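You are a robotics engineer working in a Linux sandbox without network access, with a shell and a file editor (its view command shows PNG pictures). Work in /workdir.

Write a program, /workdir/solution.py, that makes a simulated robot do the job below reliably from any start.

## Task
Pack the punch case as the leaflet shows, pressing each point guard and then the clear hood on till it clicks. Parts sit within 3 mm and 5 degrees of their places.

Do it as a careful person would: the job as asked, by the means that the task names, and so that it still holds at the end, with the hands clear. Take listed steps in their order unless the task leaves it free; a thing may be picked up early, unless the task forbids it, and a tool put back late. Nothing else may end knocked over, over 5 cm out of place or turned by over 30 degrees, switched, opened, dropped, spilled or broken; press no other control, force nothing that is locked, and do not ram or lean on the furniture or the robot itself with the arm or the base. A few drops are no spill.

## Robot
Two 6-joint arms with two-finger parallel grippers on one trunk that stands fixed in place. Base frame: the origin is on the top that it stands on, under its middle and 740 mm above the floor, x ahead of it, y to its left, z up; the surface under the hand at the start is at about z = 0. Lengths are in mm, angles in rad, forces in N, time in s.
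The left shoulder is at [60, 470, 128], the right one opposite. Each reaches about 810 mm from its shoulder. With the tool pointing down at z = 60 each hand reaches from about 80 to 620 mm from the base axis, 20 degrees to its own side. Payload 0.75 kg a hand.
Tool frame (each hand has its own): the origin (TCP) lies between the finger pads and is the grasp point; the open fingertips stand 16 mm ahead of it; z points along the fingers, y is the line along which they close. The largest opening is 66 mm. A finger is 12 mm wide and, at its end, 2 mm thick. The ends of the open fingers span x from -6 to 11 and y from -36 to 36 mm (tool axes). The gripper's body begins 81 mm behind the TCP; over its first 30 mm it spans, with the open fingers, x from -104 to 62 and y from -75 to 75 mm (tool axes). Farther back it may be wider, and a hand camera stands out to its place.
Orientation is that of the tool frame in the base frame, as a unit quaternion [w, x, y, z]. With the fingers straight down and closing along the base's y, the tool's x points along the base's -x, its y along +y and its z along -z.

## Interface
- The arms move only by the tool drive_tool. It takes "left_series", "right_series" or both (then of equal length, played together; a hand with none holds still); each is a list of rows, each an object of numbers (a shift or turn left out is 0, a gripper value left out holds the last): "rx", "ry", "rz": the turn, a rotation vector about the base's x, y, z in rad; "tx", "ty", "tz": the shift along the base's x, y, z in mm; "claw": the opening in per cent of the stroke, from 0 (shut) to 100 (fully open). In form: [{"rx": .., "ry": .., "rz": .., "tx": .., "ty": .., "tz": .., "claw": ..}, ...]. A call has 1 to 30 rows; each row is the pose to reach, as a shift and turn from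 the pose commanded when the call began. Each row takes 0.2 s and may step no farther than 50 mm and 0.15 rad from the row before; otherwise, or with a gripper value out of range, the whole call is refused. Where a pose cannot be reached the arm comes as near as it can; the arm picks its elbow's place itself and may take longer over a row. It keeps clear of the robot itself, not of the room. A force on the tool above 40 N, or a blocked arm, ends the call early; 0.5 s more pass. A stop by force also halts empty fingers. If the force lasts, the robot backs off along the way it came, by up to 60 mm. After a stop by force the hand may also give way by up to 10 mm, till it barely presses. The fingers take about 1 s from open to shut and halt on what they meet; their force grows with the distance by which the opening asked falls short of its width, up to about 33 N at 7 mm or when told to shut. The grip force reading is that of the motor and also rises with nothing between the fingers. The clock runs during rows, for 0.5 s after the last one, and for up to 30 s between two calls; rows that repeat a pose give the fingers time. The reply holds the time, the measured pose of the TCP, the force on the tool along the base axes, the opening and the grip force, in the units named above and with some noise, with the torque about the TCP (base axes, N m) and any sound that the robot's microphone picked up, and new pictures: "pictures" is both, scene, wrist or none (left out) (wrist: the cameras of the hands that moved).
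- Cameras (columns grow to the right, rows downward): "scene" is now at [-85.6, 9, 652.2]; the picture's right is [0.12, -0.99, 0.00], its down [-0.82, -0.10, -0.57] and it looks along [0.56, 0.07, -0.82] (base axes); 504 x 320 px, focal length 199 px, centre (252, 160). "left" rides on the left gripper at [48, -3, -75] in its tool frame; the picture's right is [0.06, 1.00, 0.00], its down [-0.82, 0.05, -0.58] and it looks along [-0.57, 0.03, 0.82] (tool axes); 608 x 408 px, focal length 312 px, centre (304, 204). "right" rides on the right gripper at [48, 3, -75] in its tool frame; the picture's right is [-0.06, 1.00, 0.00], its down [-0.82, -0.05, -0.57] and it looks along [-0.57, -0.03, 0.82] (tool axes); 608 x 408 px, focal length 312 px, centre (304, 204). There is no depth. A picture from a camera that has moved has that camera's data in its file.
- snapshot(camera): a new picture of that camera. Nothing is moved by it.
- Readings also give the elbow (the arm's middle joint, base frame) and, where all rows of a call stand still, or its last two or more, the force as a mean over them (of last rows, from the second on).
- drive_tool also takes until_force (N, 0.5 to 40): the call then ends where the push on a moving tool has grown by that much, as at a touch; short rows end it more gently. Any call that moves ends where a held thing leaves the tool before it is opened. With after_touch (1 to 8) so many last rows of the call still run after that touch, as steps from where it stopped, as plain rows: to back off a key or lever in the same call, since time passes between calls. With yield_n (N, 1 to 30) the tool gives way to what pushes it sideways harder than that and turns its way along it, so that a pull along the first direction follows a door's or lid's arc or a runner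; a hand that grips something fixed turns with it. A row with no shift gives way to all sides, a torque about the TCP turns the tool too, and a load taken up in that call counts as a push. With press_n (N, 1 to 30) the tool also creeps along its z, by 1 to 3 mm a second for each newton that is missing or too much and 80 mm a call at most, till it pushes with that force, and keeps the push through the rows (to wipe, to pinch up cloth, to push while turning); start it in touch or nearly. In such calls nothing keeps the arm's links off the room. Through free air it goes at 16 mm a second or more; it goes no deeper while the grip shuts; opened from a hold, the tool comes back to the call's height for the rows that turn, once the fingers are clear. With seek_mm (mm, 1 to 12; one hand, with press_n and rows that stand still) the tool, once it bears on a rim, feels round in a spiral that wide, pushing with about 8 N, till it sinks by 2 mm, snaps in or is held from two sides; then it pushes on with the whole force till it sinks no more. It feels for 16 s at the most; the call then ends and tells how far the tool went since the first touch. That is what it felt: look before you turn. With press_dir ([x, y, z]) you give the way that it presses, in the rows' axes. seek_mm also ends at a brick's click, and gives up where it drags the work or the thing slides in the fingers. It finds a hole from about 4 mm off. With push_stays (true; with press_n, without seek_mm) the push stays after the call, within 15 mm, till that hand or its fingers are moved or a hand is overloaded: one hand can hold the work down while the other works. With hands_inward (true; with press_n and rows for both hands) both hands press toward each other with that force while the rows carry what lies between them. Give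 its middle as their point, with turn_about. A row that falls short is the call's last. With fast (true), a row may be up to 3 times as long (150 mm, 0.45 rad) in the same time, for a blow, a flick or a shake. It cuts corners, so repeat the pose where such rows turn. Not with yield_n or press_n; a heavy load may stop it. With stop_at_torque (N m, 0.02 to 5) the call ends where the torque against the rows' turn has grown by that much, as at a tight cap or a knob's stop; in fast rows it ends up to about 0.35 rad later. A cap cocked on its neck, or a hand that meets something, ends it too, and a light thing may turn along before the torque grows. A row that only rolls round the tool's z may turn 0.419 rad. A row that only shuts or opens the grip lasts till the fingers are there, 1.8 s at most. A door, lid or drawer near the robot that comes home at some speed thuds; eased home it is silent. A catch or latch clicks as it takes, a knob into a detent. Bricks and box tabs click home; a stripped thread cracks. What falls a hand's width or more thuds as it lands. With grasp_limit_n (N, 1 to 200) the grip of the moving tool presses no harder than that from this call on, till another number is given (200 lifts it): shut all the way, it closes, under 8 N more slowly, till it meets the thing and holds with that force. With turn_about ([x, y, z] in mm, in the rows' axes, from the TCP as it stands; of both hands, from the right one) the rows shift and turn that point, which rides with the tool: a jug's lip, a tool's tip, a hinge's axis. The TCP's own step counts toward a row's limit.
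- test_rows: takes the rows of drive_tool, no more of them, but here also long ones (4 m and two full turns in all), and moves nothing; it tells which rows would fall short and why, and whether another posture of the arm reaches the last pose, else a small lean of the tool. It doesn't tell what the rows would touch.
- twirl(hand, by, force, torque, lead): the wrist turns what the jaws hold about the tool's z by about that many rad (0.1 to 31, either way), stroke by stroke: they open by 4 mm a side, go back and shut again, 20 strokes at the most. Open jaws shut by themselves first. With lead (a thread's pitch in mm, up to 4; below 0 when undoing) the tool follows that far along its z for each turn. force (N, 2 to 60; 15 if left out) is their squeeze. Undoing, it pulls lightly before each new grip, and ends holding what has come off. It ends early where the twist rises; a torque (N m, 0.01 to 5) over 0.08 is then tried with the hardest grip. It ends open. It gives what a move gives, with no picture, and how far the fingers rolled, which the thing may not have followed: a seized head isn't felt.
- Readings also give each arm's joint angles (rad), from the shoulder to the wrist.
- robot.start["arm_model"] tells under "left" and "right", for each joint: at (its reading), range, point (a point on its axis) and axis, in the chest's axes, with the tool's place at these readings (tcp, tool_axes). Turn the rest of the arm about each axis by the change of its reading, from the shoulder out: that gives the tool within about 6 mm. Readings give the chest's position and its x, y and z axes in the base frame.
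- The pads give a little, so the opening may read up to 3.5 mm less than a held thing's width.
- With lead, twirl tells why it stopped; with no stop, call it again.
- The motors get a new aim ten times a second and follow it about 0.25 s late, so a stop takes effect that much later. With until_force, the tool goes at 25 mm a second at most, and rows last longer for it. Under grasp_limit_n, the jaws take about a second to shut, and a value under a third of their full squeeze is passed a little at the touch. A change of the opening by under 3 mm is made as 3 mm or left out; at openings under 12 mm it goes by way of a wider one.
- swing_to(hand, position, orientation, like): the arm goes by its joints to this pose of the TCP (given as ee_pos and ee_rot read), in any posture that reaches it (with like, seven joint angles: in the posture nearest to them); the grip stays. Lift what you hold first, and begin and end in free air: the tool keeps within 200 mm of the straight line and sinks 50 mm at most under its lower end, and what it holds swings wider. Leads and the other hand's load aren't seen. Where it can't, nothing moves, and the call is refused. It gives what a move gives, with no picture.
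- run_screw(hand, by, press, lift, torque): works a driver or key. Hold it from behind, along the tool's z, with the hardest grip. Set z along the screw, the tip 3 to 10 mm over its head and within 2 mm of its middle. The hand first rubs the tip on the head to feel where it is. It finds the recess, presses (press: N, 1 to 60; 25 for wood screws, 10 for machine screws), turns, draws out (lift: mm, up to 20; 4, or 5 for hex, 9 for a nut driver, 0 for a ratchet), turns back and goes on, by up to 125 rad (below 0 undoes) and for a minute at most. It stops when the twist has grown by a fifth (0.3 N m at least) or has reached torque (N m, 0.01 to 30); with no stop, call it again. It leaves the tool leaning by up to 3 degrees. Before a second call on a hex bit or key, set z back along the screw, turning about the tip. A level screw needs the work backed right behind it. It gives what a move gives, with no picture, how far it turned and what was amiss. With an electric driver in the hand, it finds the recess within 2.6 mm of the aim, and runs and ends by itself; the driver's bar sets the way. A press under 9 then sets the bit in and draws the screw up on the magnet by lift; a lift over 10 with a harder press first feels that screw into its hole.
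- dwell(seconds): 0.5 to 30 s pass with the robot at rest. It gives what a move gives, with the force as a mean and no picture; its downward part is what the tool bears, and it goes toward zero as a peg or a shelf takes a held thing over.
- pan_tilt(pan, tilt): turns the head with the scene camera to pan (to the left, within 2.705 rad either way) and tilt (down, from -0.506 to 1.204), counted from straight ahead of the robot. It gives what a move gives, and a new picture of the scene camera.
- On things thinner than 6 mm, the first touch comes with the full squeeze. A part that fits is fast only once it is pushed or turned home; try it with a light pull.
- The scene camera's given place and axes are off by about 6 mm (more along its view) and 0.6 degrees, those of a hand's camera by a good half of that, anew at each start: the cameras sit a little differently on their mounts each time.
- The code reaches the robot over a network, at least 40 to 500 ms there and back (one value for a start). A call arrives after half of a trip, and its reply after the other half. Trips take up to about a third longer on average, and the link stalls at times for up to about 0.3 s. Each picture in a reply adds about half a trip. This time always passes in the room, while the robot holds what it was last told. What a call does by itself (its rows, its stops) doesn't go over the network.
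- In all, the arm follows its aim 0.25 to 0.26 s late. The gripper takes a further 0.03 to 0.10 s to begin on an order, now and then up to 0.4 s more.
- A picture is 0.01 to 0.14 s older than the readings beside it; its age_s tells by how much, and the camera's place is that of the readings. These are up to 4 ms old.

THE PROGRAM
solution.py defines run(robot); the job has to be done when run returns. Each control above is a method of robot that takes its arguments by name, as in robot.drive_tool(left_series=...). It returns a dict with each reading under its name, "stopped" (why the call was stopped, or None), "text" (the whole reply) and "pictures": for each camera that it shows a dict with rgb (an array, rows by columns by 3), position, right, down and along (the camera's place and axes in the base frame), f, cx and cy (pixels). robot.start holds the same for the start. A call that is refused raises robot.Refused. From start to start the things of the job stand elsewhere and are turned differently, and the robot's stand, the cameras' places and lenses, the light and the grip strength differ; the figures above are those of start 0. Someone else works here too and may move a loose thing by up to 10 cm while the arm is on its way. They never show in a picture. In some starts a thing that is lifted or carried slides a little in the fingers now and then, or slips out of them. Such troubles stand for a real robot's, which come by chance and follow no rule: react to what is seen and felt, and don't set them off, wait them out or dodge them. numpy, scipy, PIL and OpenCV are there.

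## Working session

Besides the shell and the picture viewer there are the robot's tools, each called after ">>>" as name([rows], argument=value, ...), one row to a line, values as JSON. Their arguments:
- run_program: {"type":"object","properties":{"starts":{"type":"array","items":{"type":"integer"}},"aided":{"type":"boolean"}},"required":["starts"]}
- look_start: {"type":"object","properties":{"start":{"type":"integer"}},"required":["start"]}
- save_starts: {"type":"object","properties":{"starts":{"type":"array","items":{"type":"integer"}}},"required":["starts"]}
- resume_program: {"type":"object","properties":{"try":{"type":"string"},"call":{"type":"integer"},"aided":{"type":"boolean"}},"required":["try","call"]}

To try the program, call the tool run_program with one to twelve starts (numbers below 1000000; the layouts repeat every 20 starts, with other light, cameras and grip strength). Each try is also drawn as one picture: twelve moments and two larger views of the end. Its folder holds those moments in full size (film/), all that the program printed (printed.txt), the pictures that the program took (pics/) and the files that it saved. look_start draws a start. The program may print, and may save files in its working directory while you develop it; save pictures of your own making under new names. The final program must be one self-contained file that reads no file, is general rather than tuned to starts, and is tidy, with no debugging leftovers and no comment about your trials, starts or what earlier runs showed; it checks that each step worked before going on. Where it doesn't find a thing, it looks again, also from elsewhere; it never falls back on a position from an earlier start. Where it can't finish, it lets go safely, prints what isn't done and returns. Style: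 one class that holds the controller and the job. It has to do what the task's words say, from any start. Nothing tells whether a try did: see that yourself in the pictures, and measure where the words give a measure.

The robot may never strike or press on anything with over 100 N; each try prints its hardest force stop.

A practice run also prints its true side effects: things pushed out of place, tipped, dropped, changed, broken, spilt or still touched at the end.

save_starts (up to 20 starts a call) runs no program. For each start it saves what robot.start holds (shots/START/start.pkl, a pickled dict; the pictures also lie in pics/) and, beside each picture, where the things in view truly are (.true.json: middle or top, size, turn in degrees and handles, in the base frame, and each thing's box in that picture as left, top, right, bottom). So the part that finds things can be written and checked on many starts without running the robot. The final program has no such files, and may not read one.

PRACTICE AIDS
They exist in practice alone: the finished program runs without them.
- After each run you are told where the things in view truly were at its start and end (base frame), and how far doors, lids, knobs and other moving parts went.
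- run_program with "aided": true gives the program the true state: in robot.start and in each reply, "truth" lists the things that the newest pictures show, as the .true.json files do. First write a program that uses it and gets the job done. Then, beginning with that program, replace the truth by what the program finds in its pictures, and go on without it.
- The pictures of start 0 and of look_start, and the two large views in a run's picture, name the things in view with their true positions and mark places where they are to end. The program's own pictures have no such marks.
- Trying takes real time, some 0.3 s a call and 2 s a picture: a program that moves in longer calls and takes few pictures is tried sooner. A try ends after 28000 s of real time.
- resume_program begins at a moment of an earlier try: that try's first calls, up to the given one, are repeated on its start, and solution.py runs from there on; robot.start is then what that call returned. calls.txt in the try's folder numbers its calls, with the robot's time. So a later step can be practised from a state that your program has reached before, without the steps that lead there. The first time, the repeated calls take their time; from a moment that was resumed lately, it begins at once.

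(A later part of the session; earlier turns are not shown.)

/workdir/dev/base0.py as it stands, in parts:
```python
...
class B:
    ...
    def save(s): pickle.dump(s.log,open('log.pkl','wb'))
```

>>> run_program(starts=[0,2], aided=true)

```text
start 0: the program ran to its end; ended at 81 s after 27 calls; force stops 0; side effects: none; picture: runs/003_start0/film.png
truly, at the start (base frame, mm): small order punch middle [264.0, 167.0, 48.0], turned -90.0 degrees; small order punch middle [316.0, 215.0, 48.0], turned -90.0 degrees; medium order punch middle [264.0, 263.0, 48.0], turned -90.0 degrees; medium order punch middle [316.0, 167.0, 48.0], turned -90.0 degrees; large order punch middle [407.0, 166.0, 47.0], turned 115.0 degrees; large order punch middle [393.0, 242.0, 47.0], turned -75.0 degrees; silica gel canister middle [463.0, -103.0, 20.0], turned -157.0 degrees; red point guard middle [154.0, -38.0, 7.0], turned 150.0 degrees; yellow point guard middle [162.0, -142.0, 8.0], turned -9.0 degrees; yellow point guard middle [398.0, -166.0, 20.0], turned -96.0 degrees; green point guard middle [324.0, -263.0, 24.0], turned -16.0 degrees; green point guard middle [328.0, -179.0, 24.0], turned 23.0 degrees; clear case hood middle [395.0, 10.0, 53.0], turned -90.0 degrees; case foot middle [290.0, 10.0, 27.0], turned -90.0 degrees; punch case board middle [310.0, 10.0, 11.0], turned -90.0 degrees; punch case leaflet middle [575.0, 10.0, 133.0], turned -90.0 degrees
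truly, at the end (base frame, mm): small order punch middle [264.0, 167.0, 48.0], turned -90.0 degrees; small order punch middle [316.0, 215.0, 48.0], turned -90.0 degrees; medium order punch middle [264.0, 263.0, 48.0], turned -90.0 degrees; medium order punch middle [316.0, 167.0, 48.0], turned -90.0 degrees; large order punch middle [407.0, 166.0, 47.0], turned 115.0 degrees; large order punch middle [393.0, 242.0, 47.0], turned -75.0 degrees; silica gel canister middle [463.0, -103.0, 20.0], turned -157.0 degrees; red point guard middle [192.0, 88.0, 19.0], turned -177.0 degrees; red point guard middle [154.0, -38.0, 7.0], turned 150.0 degrees; yellow point guard middle [162.0, -142.0, 8.0], turned -9.0 degrees; yellow point guard middle [398.0, -166.0, 20.0], turned -96.0 degrees; green point guard middle [324.0, -263.0, 24.0], turned -16.0 degrees; green point guard middle [328.0, -179.0, 24.0], turned 23.0 degrees; clear case hood middle [395.0, 10.0, 53.0], turned -90.0 degrees; case foot middle [290.0, 10.0, 27.0], turned -90.0 degrees; punch case board middle [310.0, 10.0, 11.0], turned -90.0 degrees
None t 23.9 dt 1.2
10 left [280 100 200] err [-2.   2.5  1.4] [-0.1 -0.2 -0.5] F [-3.0, 16.1, -6.6] None t 27.6 dt 1.2
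11 left [200 100 200] err [-0.3  1.6  2.5] [ 0.5 -0.8 -0.6] F [-3.0, 18.2, -7.7] None t 30.6 dt 1.1
clock: 30.6
left_ee_pos: [199.7, 101.6, 202.5]
left_ee_rot: [0.171, -0.332, 0.926, 0.06]
left_ft_force: [-3.0, 18.2, -7.7]
left_mean force: [-2.83, 17.86, -7.58]
left_moment: [-0.22, -0.17, -0.11]
left_opening: 66.0
left_grasp_force: 0.1
left_joint angles: [1.37, 0.216, 0.0, 1.419, -0.323, 1.677, 2.051]
left_elbow: [84.9, 350.0, 408.0]
right_ee_pos: [248.7, -300.1, 262.8]
right_ee_rot: [-0.001, 0.001, 1.0, 0.001]
right_ft_force: [3.3, 2.9, 1.4]
right_mean force: [2.96, 3.26, 0.69]
right_moment: [-0.06, -0.02, -0.04]
right_opening: 66.0
right_grasp_force: 0.0
right_joint angles: [0.73, -0.342, 0.0, 1.806, 0.003, 1.677, 0.731]
right_elbow: [26.7, -500.0, 431.0]
left joints allow a turn about the tool's z of: [5.061, -0.873]
chest position: [0.1, -0.1, 128.0]
chest axes: [[1.0, 0.0, 0.0], [0.0, 1.0, 0.0], [0.0, 0.0, 1.0]]
head pan, tilt: [0.122, 0.969]
12 left [250 100 200] err [-1.6  1.4 -3.9] [ 0.6 -0.1 -0.2] F [-3.9, 8.8, -7.6] None t 34.2 dt 1.1
13 right [ 250 -100  200] err [ 3.6 -6.7  5.2] [-0.4  0.7 -1.6] F [-8.2, -31.5, -10.5] None t 38.7 dt 1.2
14 left [250 100 200] err [-0.6  2.1  2.3] [ 1.4 -0.6 -0.3] F [-2.9, 8.5, -2.1] None t 43.0 dt 1.9
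16 left [250 100 200] err [1.3 0.9 1.2] [ 1.  -0.8  0.4] F [2.4, -3.2, 4.4] None t 47.6 dt 1.4
18 left [250 300 260] err [ 2.6 -3.2  2. ] [ 0.  -0.2 -0.1] F [9.4, -9.8, 5.8] None t 51.2 dt 0.7
19 right [ 300 -120  200] err [-0.8  1.5 -7.9] [-1.1  0.6  0.3] F [10.7, 16.1, 5.3] None t 55.4 dt 1.2
20 right [300 -40 170] err [-3.6 -4.   1.3] [ 0.  -0.3  0.5] F [-5.9, -18.5, -5.0] None t 57.6 dt 0.7
21 right [300 -40 150] err [ -2.3  -0.9 -11.7] [-1.2  1.3  0.3] F [7.9, 15.4, 0.8] None t 60.9 dt 1.0
22 right [290 -60 130] err [-2.4 -0.5 -9.2] [-0.9  1.8  0.2] F [8.9, 15.4, -1.4] None t 63.3 dt 0.9
23 right [ 330 -180  100] err [-1.8  0.1 -3.2] [0.2 1.3 0.4] F [8.9, 11.3, -1.1] None t 66.4 dt 0.9
24 right [ 390 -166   80] err [-3.8 -3.4  4.4] [ 0.7 -0.1  0.5] F [-12.8, -10.9, -1.6] None t 69.3 dt 0.9
25 right [ 162 -142  100] err [ 0.4 -1.6 -2.2] [-0.7 -0.1 -0.1] F [6.4, 14.8, -0.8] None t 72.4 dt 0.9
26 right [ 162 -142   60] err [-1.7 -1.8  8.1] [ 0.6  1.1 -0.2] F [0.7, 3.6, 6.2] None t 76.7 dt 1.2
27 right [ 280 -100  200] err [-3.2 -3.1  1.8] [ 0.2 -0.2  0.8] F [-3.2, -15.2, -4.9] None t 81.0 dt 1.2

start 2: the program ran to its end; ended at 68 s after 27 calls; force stops 1, the hardest at 40 N; side effects: none; picture: runs/003_start2/film.png
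truly, at the start (base frame, mm): small order punch middle [264.0, 167.0, 48.0], turned -90.0 degrees; small order punch middle [316.0, 215.0, 48.0], turned -90.0 degrees; medium order punch middle [264.0, 263.0, 48.0], turned -90.0 degrees; medium order punch middle [316.0, 167.0, 48.0], turned -90.0 degrees; large order punch middle [406.0, 221.0, 47.0], turned 109.0 degrees; large order punch middle [375.0, 285.0, 47.0], turned -121.0 degrees; silica gel canister middle [429.0, -177.0, 36.0], turned 142.0 degrees; red point guard middle [252.0, -297.0, 7.0], turned -55.0 degrees; red point guard middle [195.0, -177.0, 19.0], turned -167.0 degrees; yellow point guard middle [207.0, 73.0, 20.0], turned -78.0 degrees; yellow point guard middle [357.0, -201.0, 20.0], turned 136.0 degrees; green point guard middle [362.0, -255.0, 24.0], turned -56.0 degrees; green point guard middle [344.0, -61.0, 24.0], turned -105.0 degrees; clear case hood middle [395.0, 10.0, 53.0], turned -90.0 degrees; case foot middle [290.0, 10.0, 27.0], turned -90.0 degrees; punch case board middle [310.0, 10.0, 11.0], turned -90.0 degrees
truly, at the end (base frame, mm): small order punch middle [264.0, 167.0, 48.0], turned -90.0 degrees; small order punch middle [316.0, 215.0, 48.0], turned -90.0 degrees; medium order punch middle [264.0, 263.0, 48.0], turned -90.0 degrees; medium order punch middle [316.0, 167.0, 48.0], turned -90.0 degrees; large order punch middle [406.0, 221.0, 47.0], turned 109.0 degrees; large order punch middle [375.0, 285.0, 47.0], turned -121.0 degrees; silica gel canister middle [429.0, -177.0, 36.0], turned 142.0 degrees; red point guard middle [252.0, -297.0, 7.0], turned -55.0 degrees; red point guard middle [195.0, -177.0, 19.0], turned -167.0 degrees; yellow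 point guard middle [207.0, 73.0, 20.0], turned -78.0 degrees; yellow point guard middle [357.0, -201.0, 20.0], turned 136.0 degrees; green point guard middle [362.0, -255.0, 24.0], turned -56.0 degrees; green point guard middle [344.0, -61.0, 24.0], turned -105.0 degrees; clear case hood middle [395.0, 10.0, 53.0], turned -90.0 degrees; case foot middle [290.0, 10.0, 27.0], turned -90.0 degrees; punch case board middle [310.0, 10.0, 11.0], turned -90.0 degrees
17.4, -7.8] None t 26.1 dt 1.0
clock: 26.1
left_ee_pos: [200.2, 102.4, 203.1]
left_ee_rot: [0.173, -0.333, 0.925, 0.062]
left_ft_force: [-2.5, 17.4, -7.8]
left_mean force: [-2.51, 17.0, -7.34]
left_moment: [-0.33, -0.12, -0.17]
left_opening: 65.9
left_grasp_force: 0.2
left_joint angles: [1.368, 0.216, 0.0, 1.419, -0.326, 1.679, 2.051]
left_elbow: [85.0, 349.9, 408.3]
right_ee_pos: [249.7, -299.4, 262.6]
right_ee_rot: [-0.003, 0.002, 1.0, 0.001]
right_ft_force: [3.1, 3.7, 0.7]
right_mean force: [3.15, 3.58, 0.32]
right_moment: [0.04, -0.08, -0.03]
right_opening: 65.9
right_grasp_force: 0.0
right_joint angles: [0.728, -0.337, 0.0, 1.801, 0.005, 1.679, 0.73]
right_elbow: [27.8, -498.0, 431.2]
left joints allow a turn about the tool's z of: [5.061, -0.873]
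chest position: [-0.1, -0.1, 128.1]
chest axes: [[1.0, 0.0, 0.0], [0.0, 1.0, 0.0], [0.0, 0.0, 1.0]]
head pan, tilt: [0.188, 0.908]
12 left [250 100 200] err [-1.9  1.9 -3.1] [0.6 0.  0.3] F [-5.0, 8.7, -8.5] None t 29.3 dt 1.0
13 right [ 250 -100  200] err [ 11.8 -13.8   4. ] [-0.9 -0.3 -5.1] F [9.4, 20.5, 6.0] stopped in row 16 (right hand): the force on the tool passed its limit at 40 N (the readings are from after the stop) (hand on the other arm); the commanded pose is now the measured one t 33.0 dt 1.2
14 left [250 100 200] err [0.8 7.9 0.4] [1.6 0.5 0. ] F [-7.5, 14.6, -7.8] None t 36.8 dt 1.4
16 left [250 100 200] err [1.5 7.3 0.7] [1.4 0.1 0.5] F [-1.1, 4.2, -0.3] None t 40.2 dt 1.1
18 left [250 300 260] err [5.1 0.9 0.1] [0.8 0.2 0.2] F [8.7, -9.1, 5.7] None t 42.8 dt 0.6
19 right [ 300 -120  200] err [ 11.5 -14.4   2.9] [ 0.   0.3 -5. ] F [11.1, 16.0, 4.3] None t 46.5 dt 1.2
20 right [300 -40 170] err [  9.8 -19.1  13.5] [ 2.6 -0.4 -4.1] F [-6.3, -15.3, -3.0] None t 48.1 dt 0.6
21 right [300 -40 150] err [ 10.2 -16.1   0.4] [ 0.6  3.5 -4.2] F [7.2, 14.6, 2.6] None t 51.0 dt 0.9
22 right [290 -60 130] err [ 10.5 -17.    2.8] [-0.8  4.3 -4.1] F [4.7, 8.4, -1.8] None t 53.0 dt 0.7
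23 right [ 330 -180  100] err [ 10.2 -16.    6. ] [ 0.9  1.7 -4.9] F [9.2, 9.0, -2.3] None t 55.6 dt 0.9
24 right [ 390 -166   80] err [  6.9 -18.2  14.9] [ 1.3 -0.5 -4.6] F [-12.5, -9.6, 0.5] None t 58.0 dt 0.8
25 right [ 162 -142  100] err [ 11.9 -18.2   7.9] [ 0.1 -0.3 -5.2] F [6.1, 13.9, -0.3] None t 60.6 dt 0.9
26 right [ 162 -142   60] err [ 10.  -17.4  19.2] [ 1.   1.8 -5.2] F [0.0, 0.1, 5.3] None t 64.5 dt 1.2
27 right [ 280 -100  200] err [ 10.2 -19.5  14.1] [ 3.7 -0.6 -3.5] F [-2.7, -13.5, -4.7] None t 68.3 dt 1.4
```

```bash
cd /workdir; ls runs/003_start0 runs/003_start0/pics | head -100 | tr '\n' ' '; head -12 runs/003_start0/printed.txt; cat > dev/mont.py <<'E'
import sys
from PIL import Image, ImageDraw
def mont(files,out,cols=3,rot=True,scale=1):
    ims=[]
    for f in files:
        im=Image.open(f).convert('RGB')
        if rot and 'scene' not in f: im=im.rotate(180)
        im=im.resize((int(608*scale),int(408*scale)),Image.LANCZOS)
        ImageDraw.Draw(im).text((4,4),f.split('/')[-1],fill=(255,0,255))
        ims.append(im)
    w,h=ims[0].size
    W=Image.new('RGB',(w*cols,h*((len(ims)+cols-1)//cols)))
    for k,im in enumerate(ims): W.paste(im,((k%cols)*w,(k//cols)*h))
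    W.save(out)
if __name__=='__main__':
    mont(sys.argv[3:],'/workdir/v/m.png',int(sys.argv[1]),scale=float(sys.argv[2]))
E
python3 dev/mont.py 3 1 $(ls runs/003_start0/pics/*.png | grep -v 000_ | head -12)
```

```text
runs/003_start0: calls.txt film film.png log.pkl pics printed.txt solution.py  runs/003_start0/pics: 000_left.json 000_left.png 000_right.json 000_right.png 000_scene.json 000_scene.png 002_left.json 002_left.png 003_left.json 003_left.png 005_left.json 005_left.png 006_left.json 006_left.png 008_left.json 008_left.png 009_left.json 009_left.png 011_left.json 011_left.png 012_left.json 012_left.png 014_left.json 014_left.png 015_left.json 015_left.png 017_left.json 017_left.png 017_scene.json 017_scene.png 018_right.json 018_right.png 019_left.json 019_left.png 019_scene.json 019_scene.png 020_right.json 020_right.png 021_left.json 021_left.png 021_scene.json 021_scene.png 022_right.json 022_right.png 024_right.json 024_right.png 026_right.json 026_right.png 027_right.json 027_right.png 029_right.json 029_right.png 030_right.json 030_right.png 032_right.json 032_right.png 033_right.json 033_right.png 035_right.json 035_right.png 036_right.json 036_right.png /workdir/runs/003_start0 ['.link', 'solution.py', 'printed.txt', 'pics'] True 2
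1 right [ 250 -300  260] err [-0.2  1.5  2.8] [0.  0.1 0.1] F [9.7, 9.2, 7.6] None t 2.6 dt 0.6
2 left [300 120 200] err [0.4 2.3 6.6] [-0.6 -0.3  0. ] F [2.6, -2.8, 7.7] None t 4.3 dt 0.7
3 left [300  40 170] err [-3.5  5.9 -1.1] [ 0.4  0.1 -0.2] F [-6.3, 15.8, -3.3] None t 6.3 dt 0.8
4 left [300  40 150] err [ -1.8  -0.2 -12.8] [ 1.4  1.4 -0.3] F [9.6, -18.2, 2.1] None t 9.6 dt 1.3
5 left [290  60 130] err [-0.1 -1.2 -9.3] [ 1.   1.7 -0.4] F [9.0, -15.5, -1.6] None t 12.2 dt 1.0
6 left [290  60 130] err [-1.9  3.5  2. ] [-0.5  0.6 -0. ] F [-10.0, 19.1, -5.7] None t 15.2 dt 1.0
7 left [250 150 150] err [ 0.4 -0.8 -4. ] [ 0.8  0.3 -0.6] F [8.7, -15.0, 2.6] None t 18.1 dt 0.9
8 left [290 200 150] err [-0.8 -2.1 -2.4] [ 0.8  0.4 -0.6] F [7.4, -14.9, 3.4] None t 20.2 dt 0.7
9 left [290 200 150] err [-2.7  2.1  0.6] [-0.2  1.1 -0.5] F [-9.1, 6.6, -5.8] None t 23.9 dt 1.2
10 left [280 100 200] err [-2.   2.5  1.4] [-0.1 -0.2 -0.5] F [-3.0, 16.1, -6.6] None t 27.6 dt 1.2
11 left [200 100 200] err [-0.3  1.6  2.5] [ 0.5 -0.8 -0.6] F [-3.0, 18.2, -7.7] None t 30.6 dt 1.1
```

View /workdir/v/m.png

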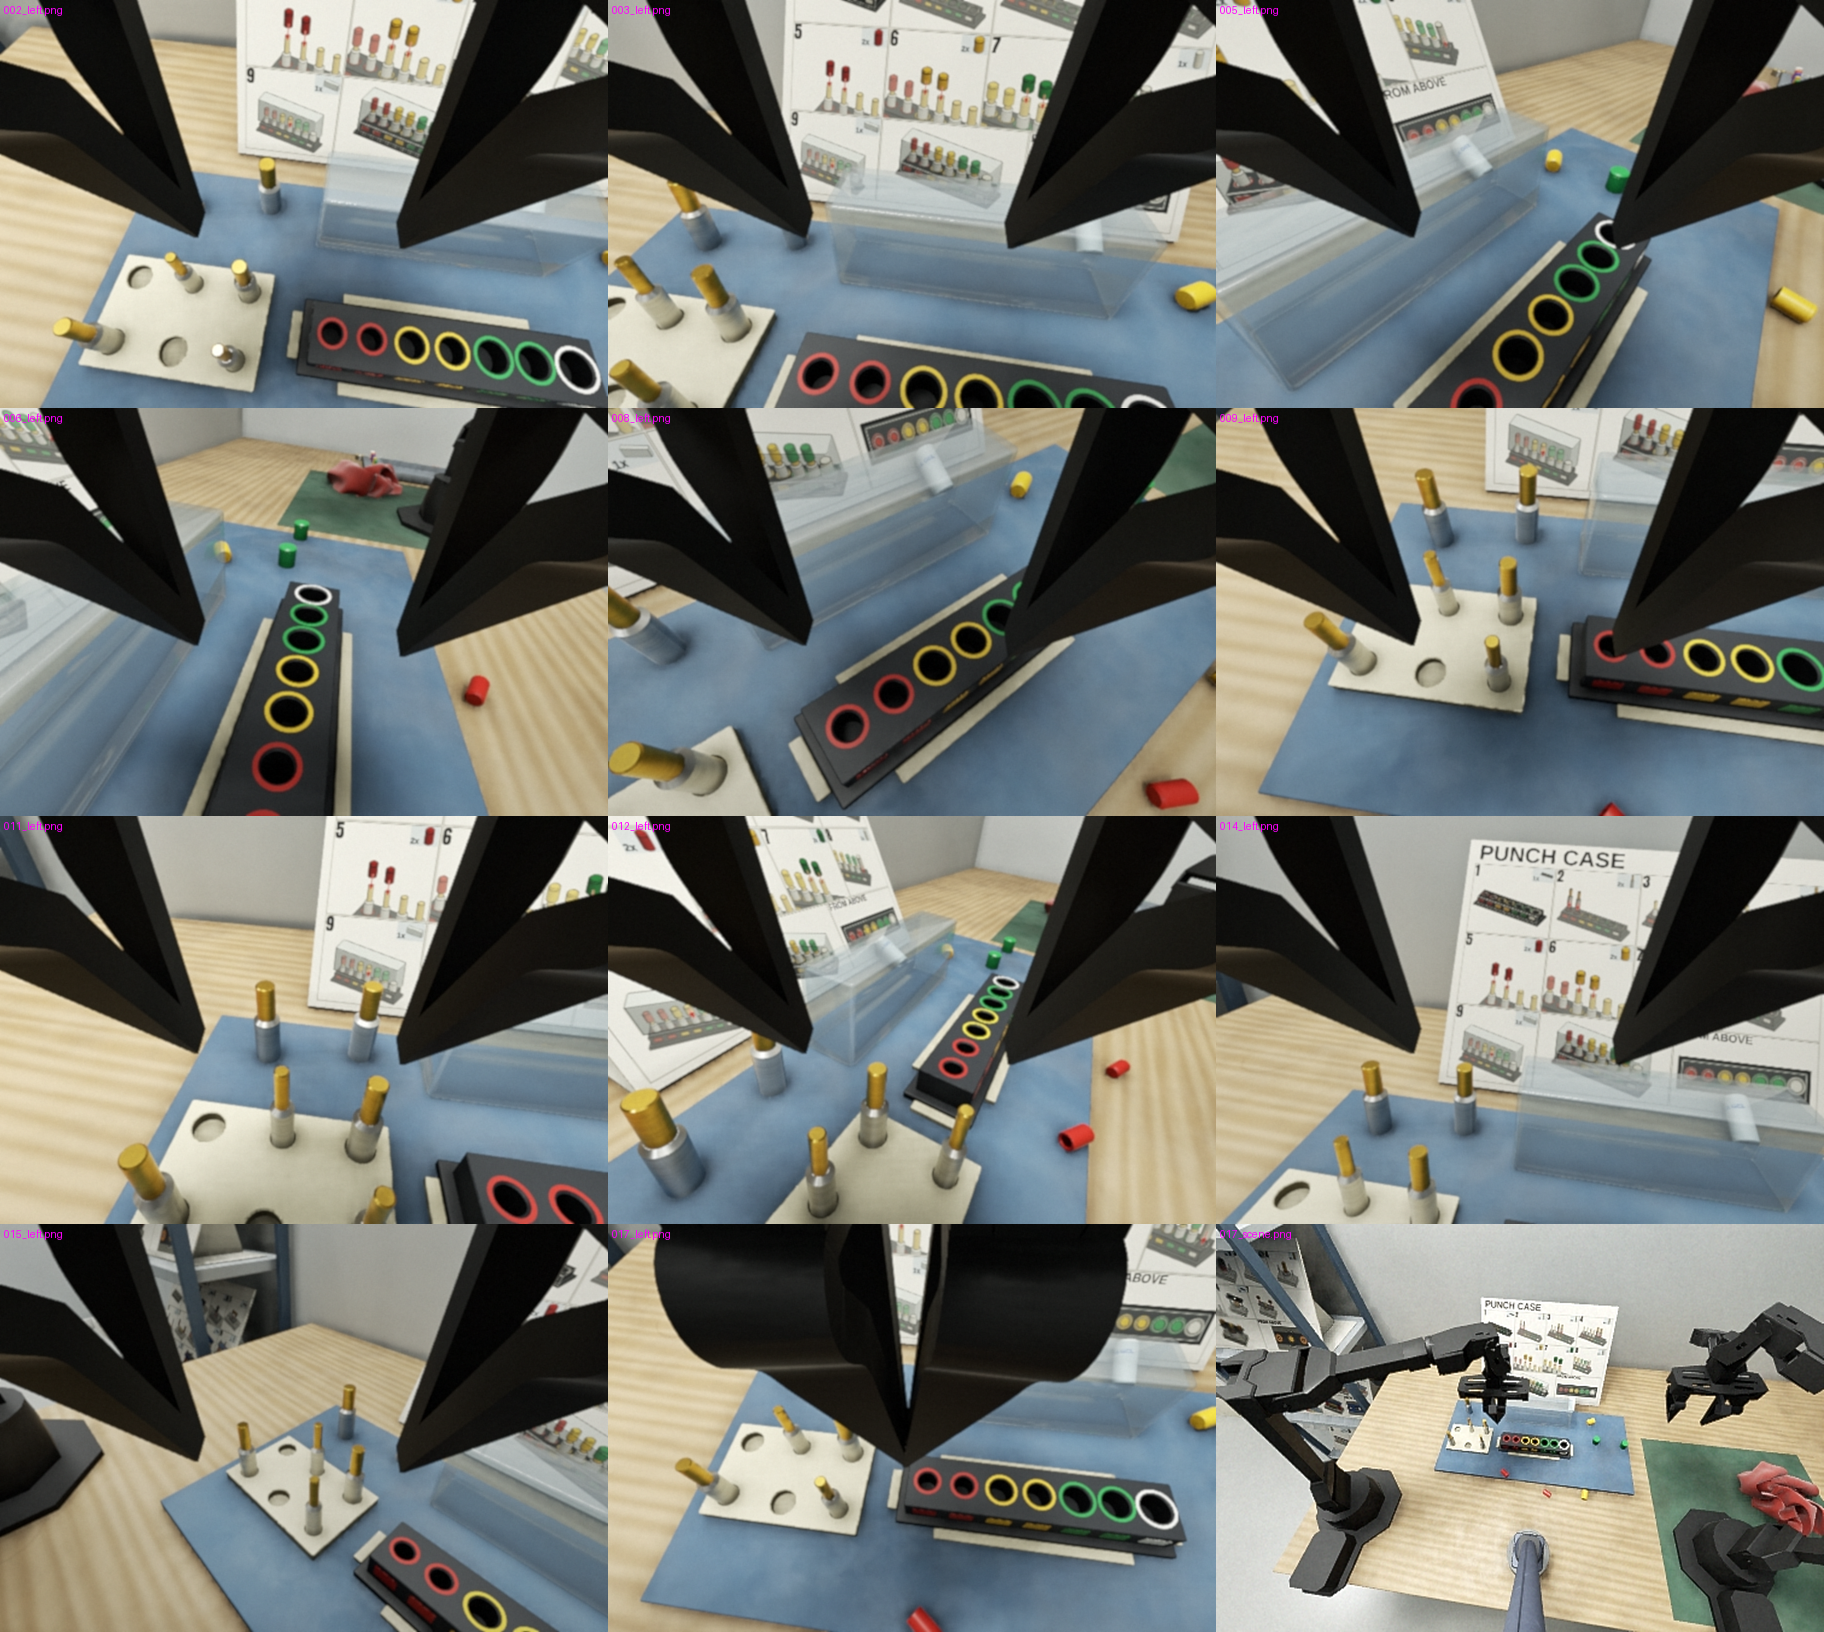

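```bash
cd /workdir; python3 dev/mont.py 3 1 $(ls runs/003_start0/pics/*.png | grep -v 000_ | tail -n +13 | grep -v -e 019_left -e 021_left -e 024_)
```

```text
(no output)
```

View /workdir/v/m.png

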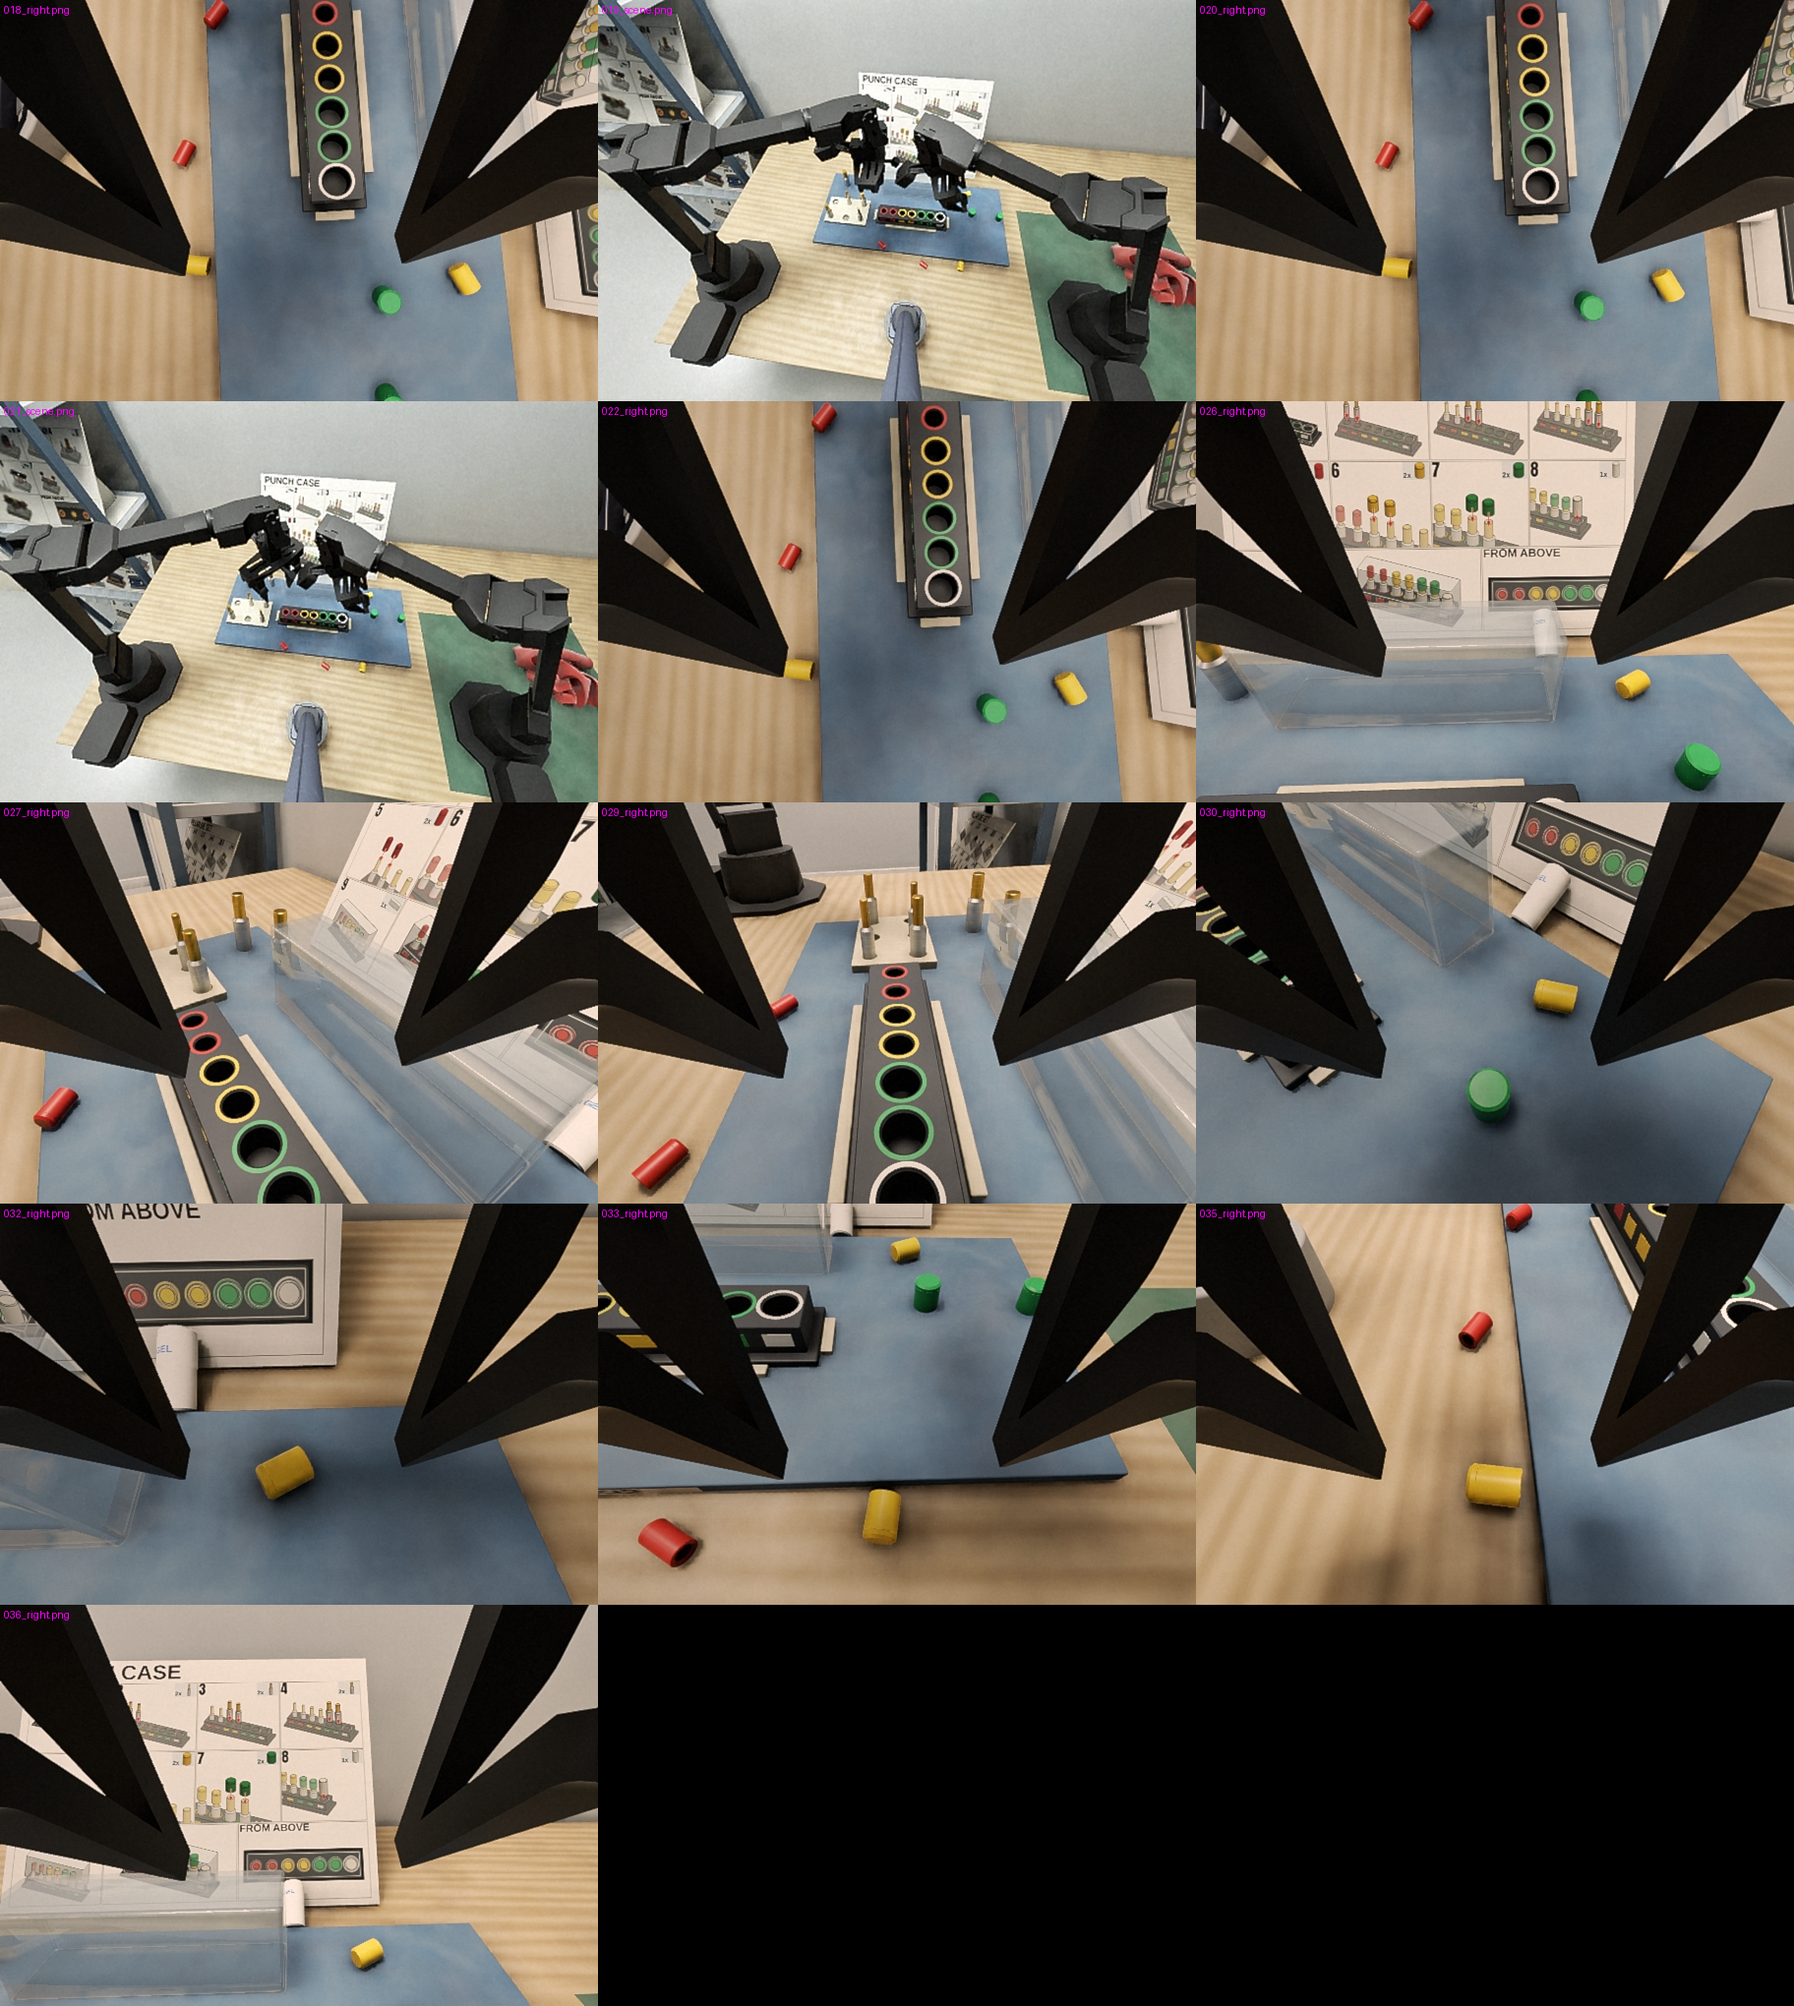

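```bash
cd /workdir; cat > dev/geo0.py <<'E'
import pickle, numpy as np, cv2
from scipy.spatial.transform import Rotation as Rot
from scipy.optimize import least_squares
from scipy.ndimage import map_coordinates
np.set_printoptions(precision=2,suppress=True,linewidth=170)
def rv(v): return Rot.from_rotvec(v).as_matrix()
def lg(R): return Rot.from_matrix(R).as_rotvec()
def q2R(q): return Rot.from_quat([q[1],q[2],q[3],q[0]]).as_matrix()
def load(run):
    L=pickle.load(open(f'/workdir/runs/{run}/log.pkl','rb')); V=[]
    for i,(n,k,r) in enumerate(L):
        for c,p in (r.get('pictures') or {}).items():
            R=np.array([p['right'],p['down'],p['along']]).T; u,_,vt=np.linalg.svd(R)
            V.append(dict(i=i,cam=c,rgb=p['rgb'],R=u@vt,p=np.array(p['position']),f=p['f'],c=np.array([p['cx'],p['cy']]),r=r))
    return V
def proj(v,X,R=None,p=None):
    R=v['R'] if R is None else R; p=v['p'] if p is None else p
    Y=(np.asarray(X,float)-p)@R
    return Y[...,:2]/Y[...,2:]*v['f']+v['c']-.5
def back(v,uv,z):
    d=v['R']@np.r_[(np.array(uv)+.5-v['c'])/v['f'],1]
    return v['p']+d*(z-v['p'][2])/d[2]
E
python3 - <<'E'
import sys; sys.path.insert(0,'/workdir/dev')
from geo0 import *
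V=load('003_start0')
print([(k,v['i'],v['cam']) for k,v in enumerate(V)])
print(V[5]['r'].keys()); print(V[5]['r']['truth'][:2])
for k in [16,18,20]:
    print(V[k]['r']['text'][-600:])
def crop(k,x0,y0,x1,y1,s):
    im=V[k]['rgb'][y0:y1,x0:x1]; return cv2.resize(im,None,fx=s,fy=s,interpolation=cv2.INTER_CUBIC)[::-1,::-1]
g=lambda i:[k for k,v in enumerate(V) if v['i']==i and v['cam']!='scene'][0]
a=crop(g(22),150,0,450,380,3); b=crop(g(25),330,230,608,400,3); c=crop(g(25),250,0,608,150,2.3)
W=np.zeros((1140,1750,3),np.uint8); W[:a.shape[0],:a.shape[1]]=a; W[:b.shape[0],900:900+b.shape[1]]=b; W[520:520+c.shape[0],900:900+c.shape[1]]=c
cv2.imwrite('/workdir/v/a.png',(255*(W[...,::-1]/255.)**.7).astype(np.uint8))
E
```

```text
[(0, 0, 'scene'), (1, 0, 'right'), (2, 0, 'left'), (3, 2, 'left'), (4, 3, 'left'), (5, 4, 'left'), (6, 5, 'left'), (7, 6, 'left'), (8, 7, 'left'), (9, 8, 'left'), (10, 9, 'left'), (11, 10, 'left'), (12, 11, 'left'), (13, 12, 'scene'), (14, 12, 'left'), (15, 13, 'right'), (16, 14, 'scene'), (17, 14, 'left'), (18, 15, 'right'), (19, 16, 'scene'), (20, 16, 'left'), (21, 17, 'right'), (22, 19, 'right'), (23, 20, 'right'), (24, 21, 'right'), (25, 22, 'right'), (26, 23, 'right'), (27, 24, 'right'), (28, 25, 'right'), (29, 26, 'right'), (30, 27, 'right')]
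dict_keys(['stopped', 'text', 'clock', 'left_ee_pos', 'left_ee_rot', 'left_ft_force', 'left_mean force', 'left_moment', 'left_opening', 'left_grasp_force', 'left_joint angles', 'left_elbow', 'right_ee_pos', 'right_ee_rot', 'right_ft_force', 'right_mean force', 'right_moment', 'right_opening', 'right_grasp_force', 'right_joint angles', 'right_elbow', "left joints allow a turn about the tool's z of", 'chest position', 'chest axes', 'head pan, tilt', 'truth', 'pictures', '_dt', '_cmd'])
[{'name': 'small order punch', 'centre': [264.0, 167.0, 48.0], 'size': [14.0, 14.0, 70.0], 'yaw': -90.0, 'tilt': 0, 'foot_top_z': [13.0, 83.0]}, {'name': 'small order punch', 'centre': [316.0, 215.0, 48.0], 'size': [14.0, 14.0, 70.0], 'yaw': -90.0, 'tilt': 0, 'foot_top_z': [13.0, 83.0]}]
, 1.403, -0.021, 1.559, 2.67]
left_elbow: [113.0, 365.1, 411.1]
right_ee_pos: [248.8, -103.4, 204.0]
right_ee_rot: [-0.193, -0.679, 0.686, -0.178]
right_ft_force: [-4.9, -15.7, -4.3]
right_mean force: [-6.31, -16.07, -4.39]
right_moment: [-0.29, 0.02, -0.11]
right_opening: 66.0
right_grasp_force: 0.0
right_joint angles: [1.178, 0.548, 0.0, 0.946, -0.206, 2.143, -0.45]
right_elbow: [139.1, -278.9, 353.1]
left joints allow a turn about the tool's z of: [2.443, -0.349]
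chest position: [0.1, -0.1, 128.0]
chest axes: [[1.0, 0.0, 0.0], [0.0, 1.0, 0.0], [0.0, 0.0, 1.0]]
head pan, tilt: [0.122, 0.969]
taken
.0, 1.403, -0.021, 1.548, 1.894]
left_elbow: [113.2, 365.0, 410.0]
right_ee_pos: [248.8, -102.6, 203.7]
right_ee_rot: [-0.193, -0.68, 0.685, -0.177]
right_ft_force: [-4.7, -12.1, -2.7]
right_mean force: [-4.64, -12.14, -2.9]
right_moment: [-0.16, -0.07, 0.06]
right_opening: 66.0
right_grasp_force: 0.0
right_joint angles: [1.18, 0.55, 0.0, 0.944, -0.206, 2.143, -0.454]
right_elbow: [138.9, -277.9, 352.9]
left joints allow a turn about the tool's z of: [1.745, -1.047]
chest position: [0.1, -0.1, 128.0]
chest axes: [[1.0, 0.0, 0.0], [0.0, 1.0, 0.0], [0.0, 0.0, 1.0]]
head pan, tilt: [0.122, 0.969]
```

View /workdir/v/a.png

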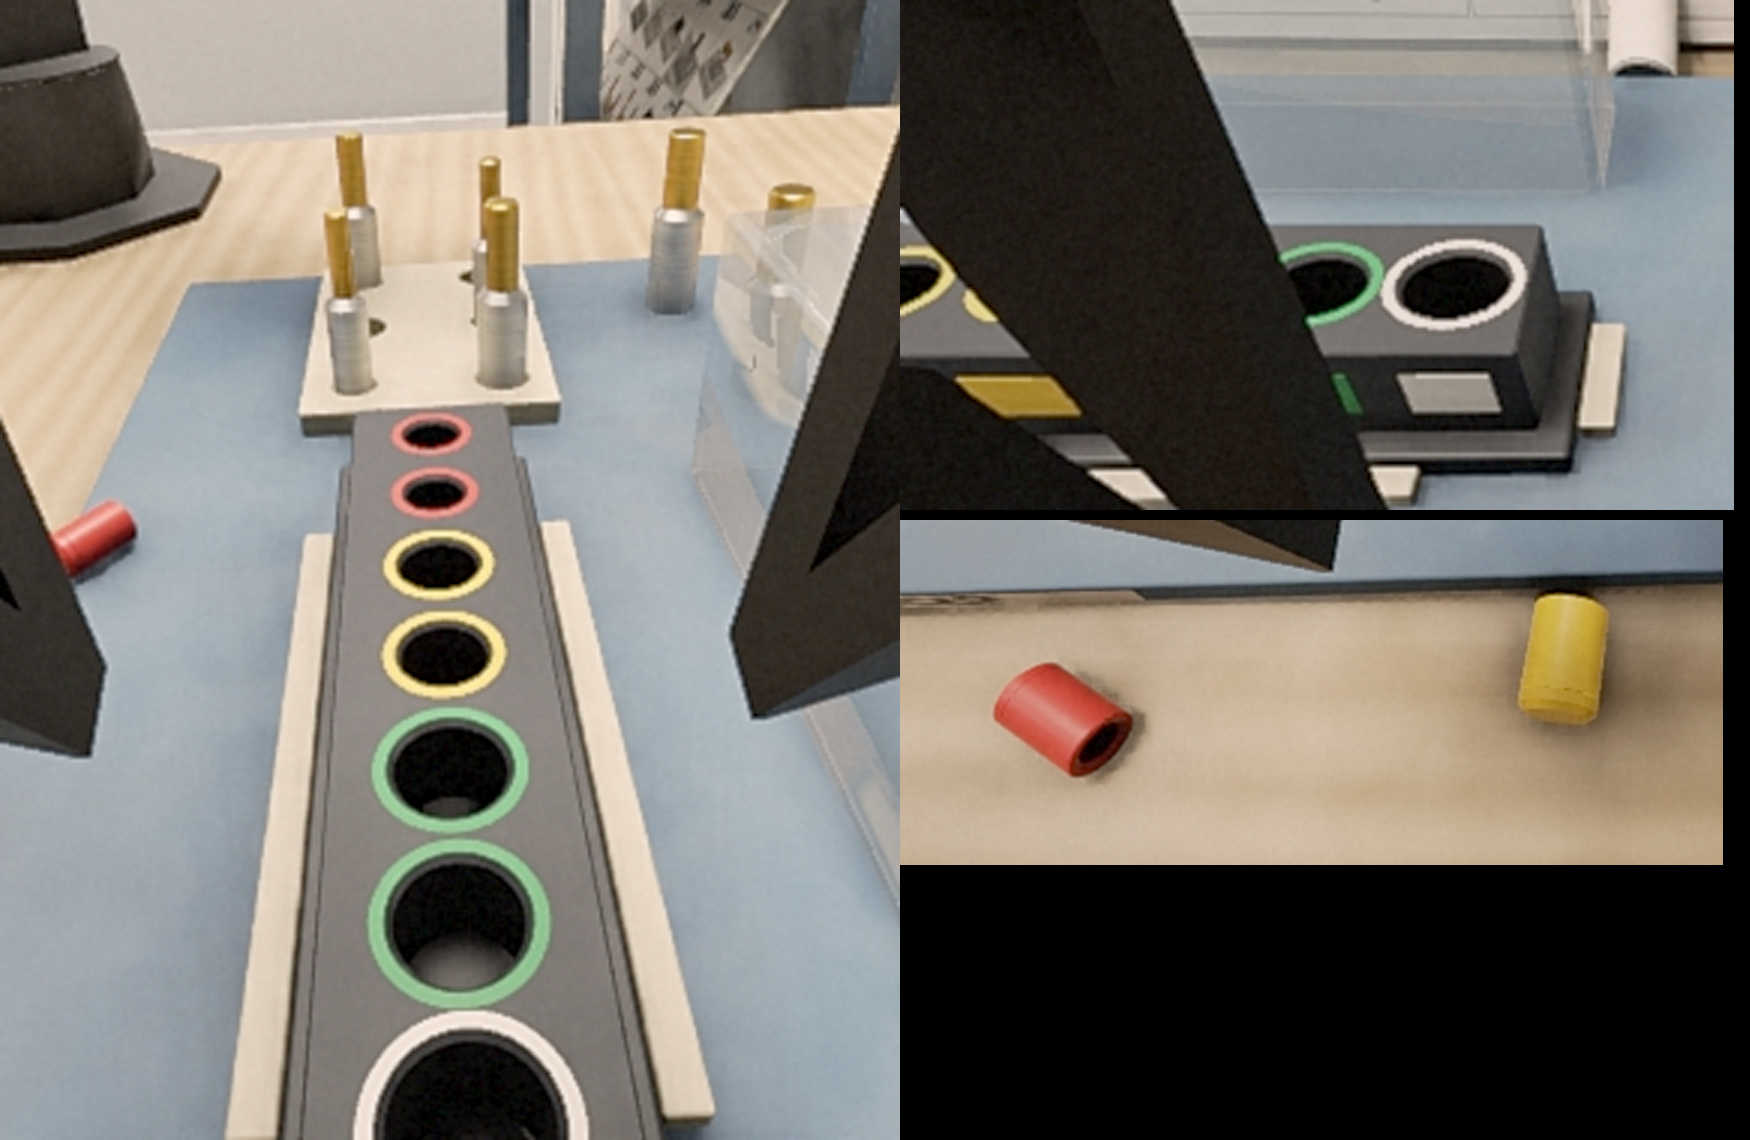

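```bash
cd /workdir; cat > dev/geo1.py <<'E'
from geo0 import *
G0=dict(pitch=28.,ri0=8.3,ro0=10.8,ri1=9.8,ro1=12.3,ri2=11.3,ro2=13.8,ri3=12.3,ro3=14.8,zr=42.,
  rx=45.,ry0=133.,ry1=277.,rz=22.,sx0=29.5,sx1=37.5,sy=66.,sz=16.,ey0=110.5,ey1=118.5,ex=17.,fz=18.,bx=23.,by=104.,rh=11.)
def edges(g,cam):
    """points, tangents, inside direction, kind; in the foot frame"""
    P=[];T=[];K=[]
    def seg(a,b,kind,n):
        a=np.array(a,float);b=np.array(b,float)
        for t in (np.arange(n)+.5)/n: P.append(a+(b-a)*t);T.append((b-a)/np.linalg.norm(b-a));K.append(kind)
    def circ(c,r,kind,n):
        for t in np.arange(n)*2*np.pi/n: P.append(np.array(c)+r*np.array([np.cos(t),np.sin(t),0]));T.append([-np.sin(t),np.cos(t),0]);K.append(kind)
    def rect(x0,x1,y0,y1,z,kind,ns,zlow=None,skipvis=False):
        C=[(x0,y0),(x1,y0),(x1,y1),(x0,y1)]
        vis=[cam[1]<y0,cam[0]>x1,cam[1]>y1,cam[0]<x0]
        for i in range(4):
            if ns[i]==0: continue
            zz=z
            if vis[i] and zlow is not None: zz=zlow
            seg((*C[i],zz),(*C[(i+1)%4],zz),kind if not(vis[i] and skipvis) else kind+'v',ns[i])
    for k in range(7):
        j=k//2;c=(0,(3-k)*g['pitch'],g['zr'])
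        circ(c,g[f'ri{j}'],'ri',20);circ(c,g[f'ro{j}'],'ro',20)
    rect(-110,150,-290,290,12,'board',(26,58,26,58),0,True)
    rect(-g['rx'],g['rx'],g['ry0'],g['ry1'],g['rz'],'cream',(12,20,12,20),None,True)
    rect(g['sx0'],g['sx1'],-g['sy'],g['sy'],g['sz'],'cream',(2,16,2,0),None,True)
    rect(-g['sx1'],-g['sx0'],-g['sy'],g['sy'],g['sz'],'cream',(2,0,2,16),None,True)
    rect(-g['ex'],g['ex'],g['ey0'],g['ey1'],g['sz'],'cream',(0,2,6,2),None,True)
    rect(-g['ex'],g['ex'],-g['ey1'],-g['ey0'],g['sz'],'cream',(6,2,0,2),None,True)
    rect(-29,29,-110,110,g['fz'],'flange',(8,26,8,26),None,True)
    rect(-g['bx'],g['bx'],-g['by'],g['by'],42,'block',(8,26,8,26),None,True)
    return np.array(P),np.array(T),np.array(K)
def draw(v,g,o,R=None,p=None,s=2):
    im=cv2.resize(v['rgb'],None,fx=s,fy=s,interpolation=cv2.INTER_CUBIC)
    p_=v['p'] if p is None else p;R_=v['R'] if R is None else R
    P,T,K=edges(g,p_-o); ok=((P+o-p_)@R_)[:,2]>10
    for u in proj(v,P[ok]+o,R,p):
        if abs(u).max()<2000: cv2.circle(im,tuple(int(x) for x in((u+.5)*s-.5)*16),20,(255,0,255),-1,cv2.LINE_AA,4)
    return im[::-1,::-1] if v['cam']!='scene' else im
if __name__=='__main__':
    V=load('003_start0');o=np.array([290,10,0.])
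    W=np.vstack([np.hstack([draw(V[k],G0,o,s=1.5) for k in r]) for r in [(14,8),(15,25)]])
    cv2.imwrite('/workdir/v/a.png',W[...,::-1])
E
cd dev; python3 geo1.py
```

```text
(no output)
```

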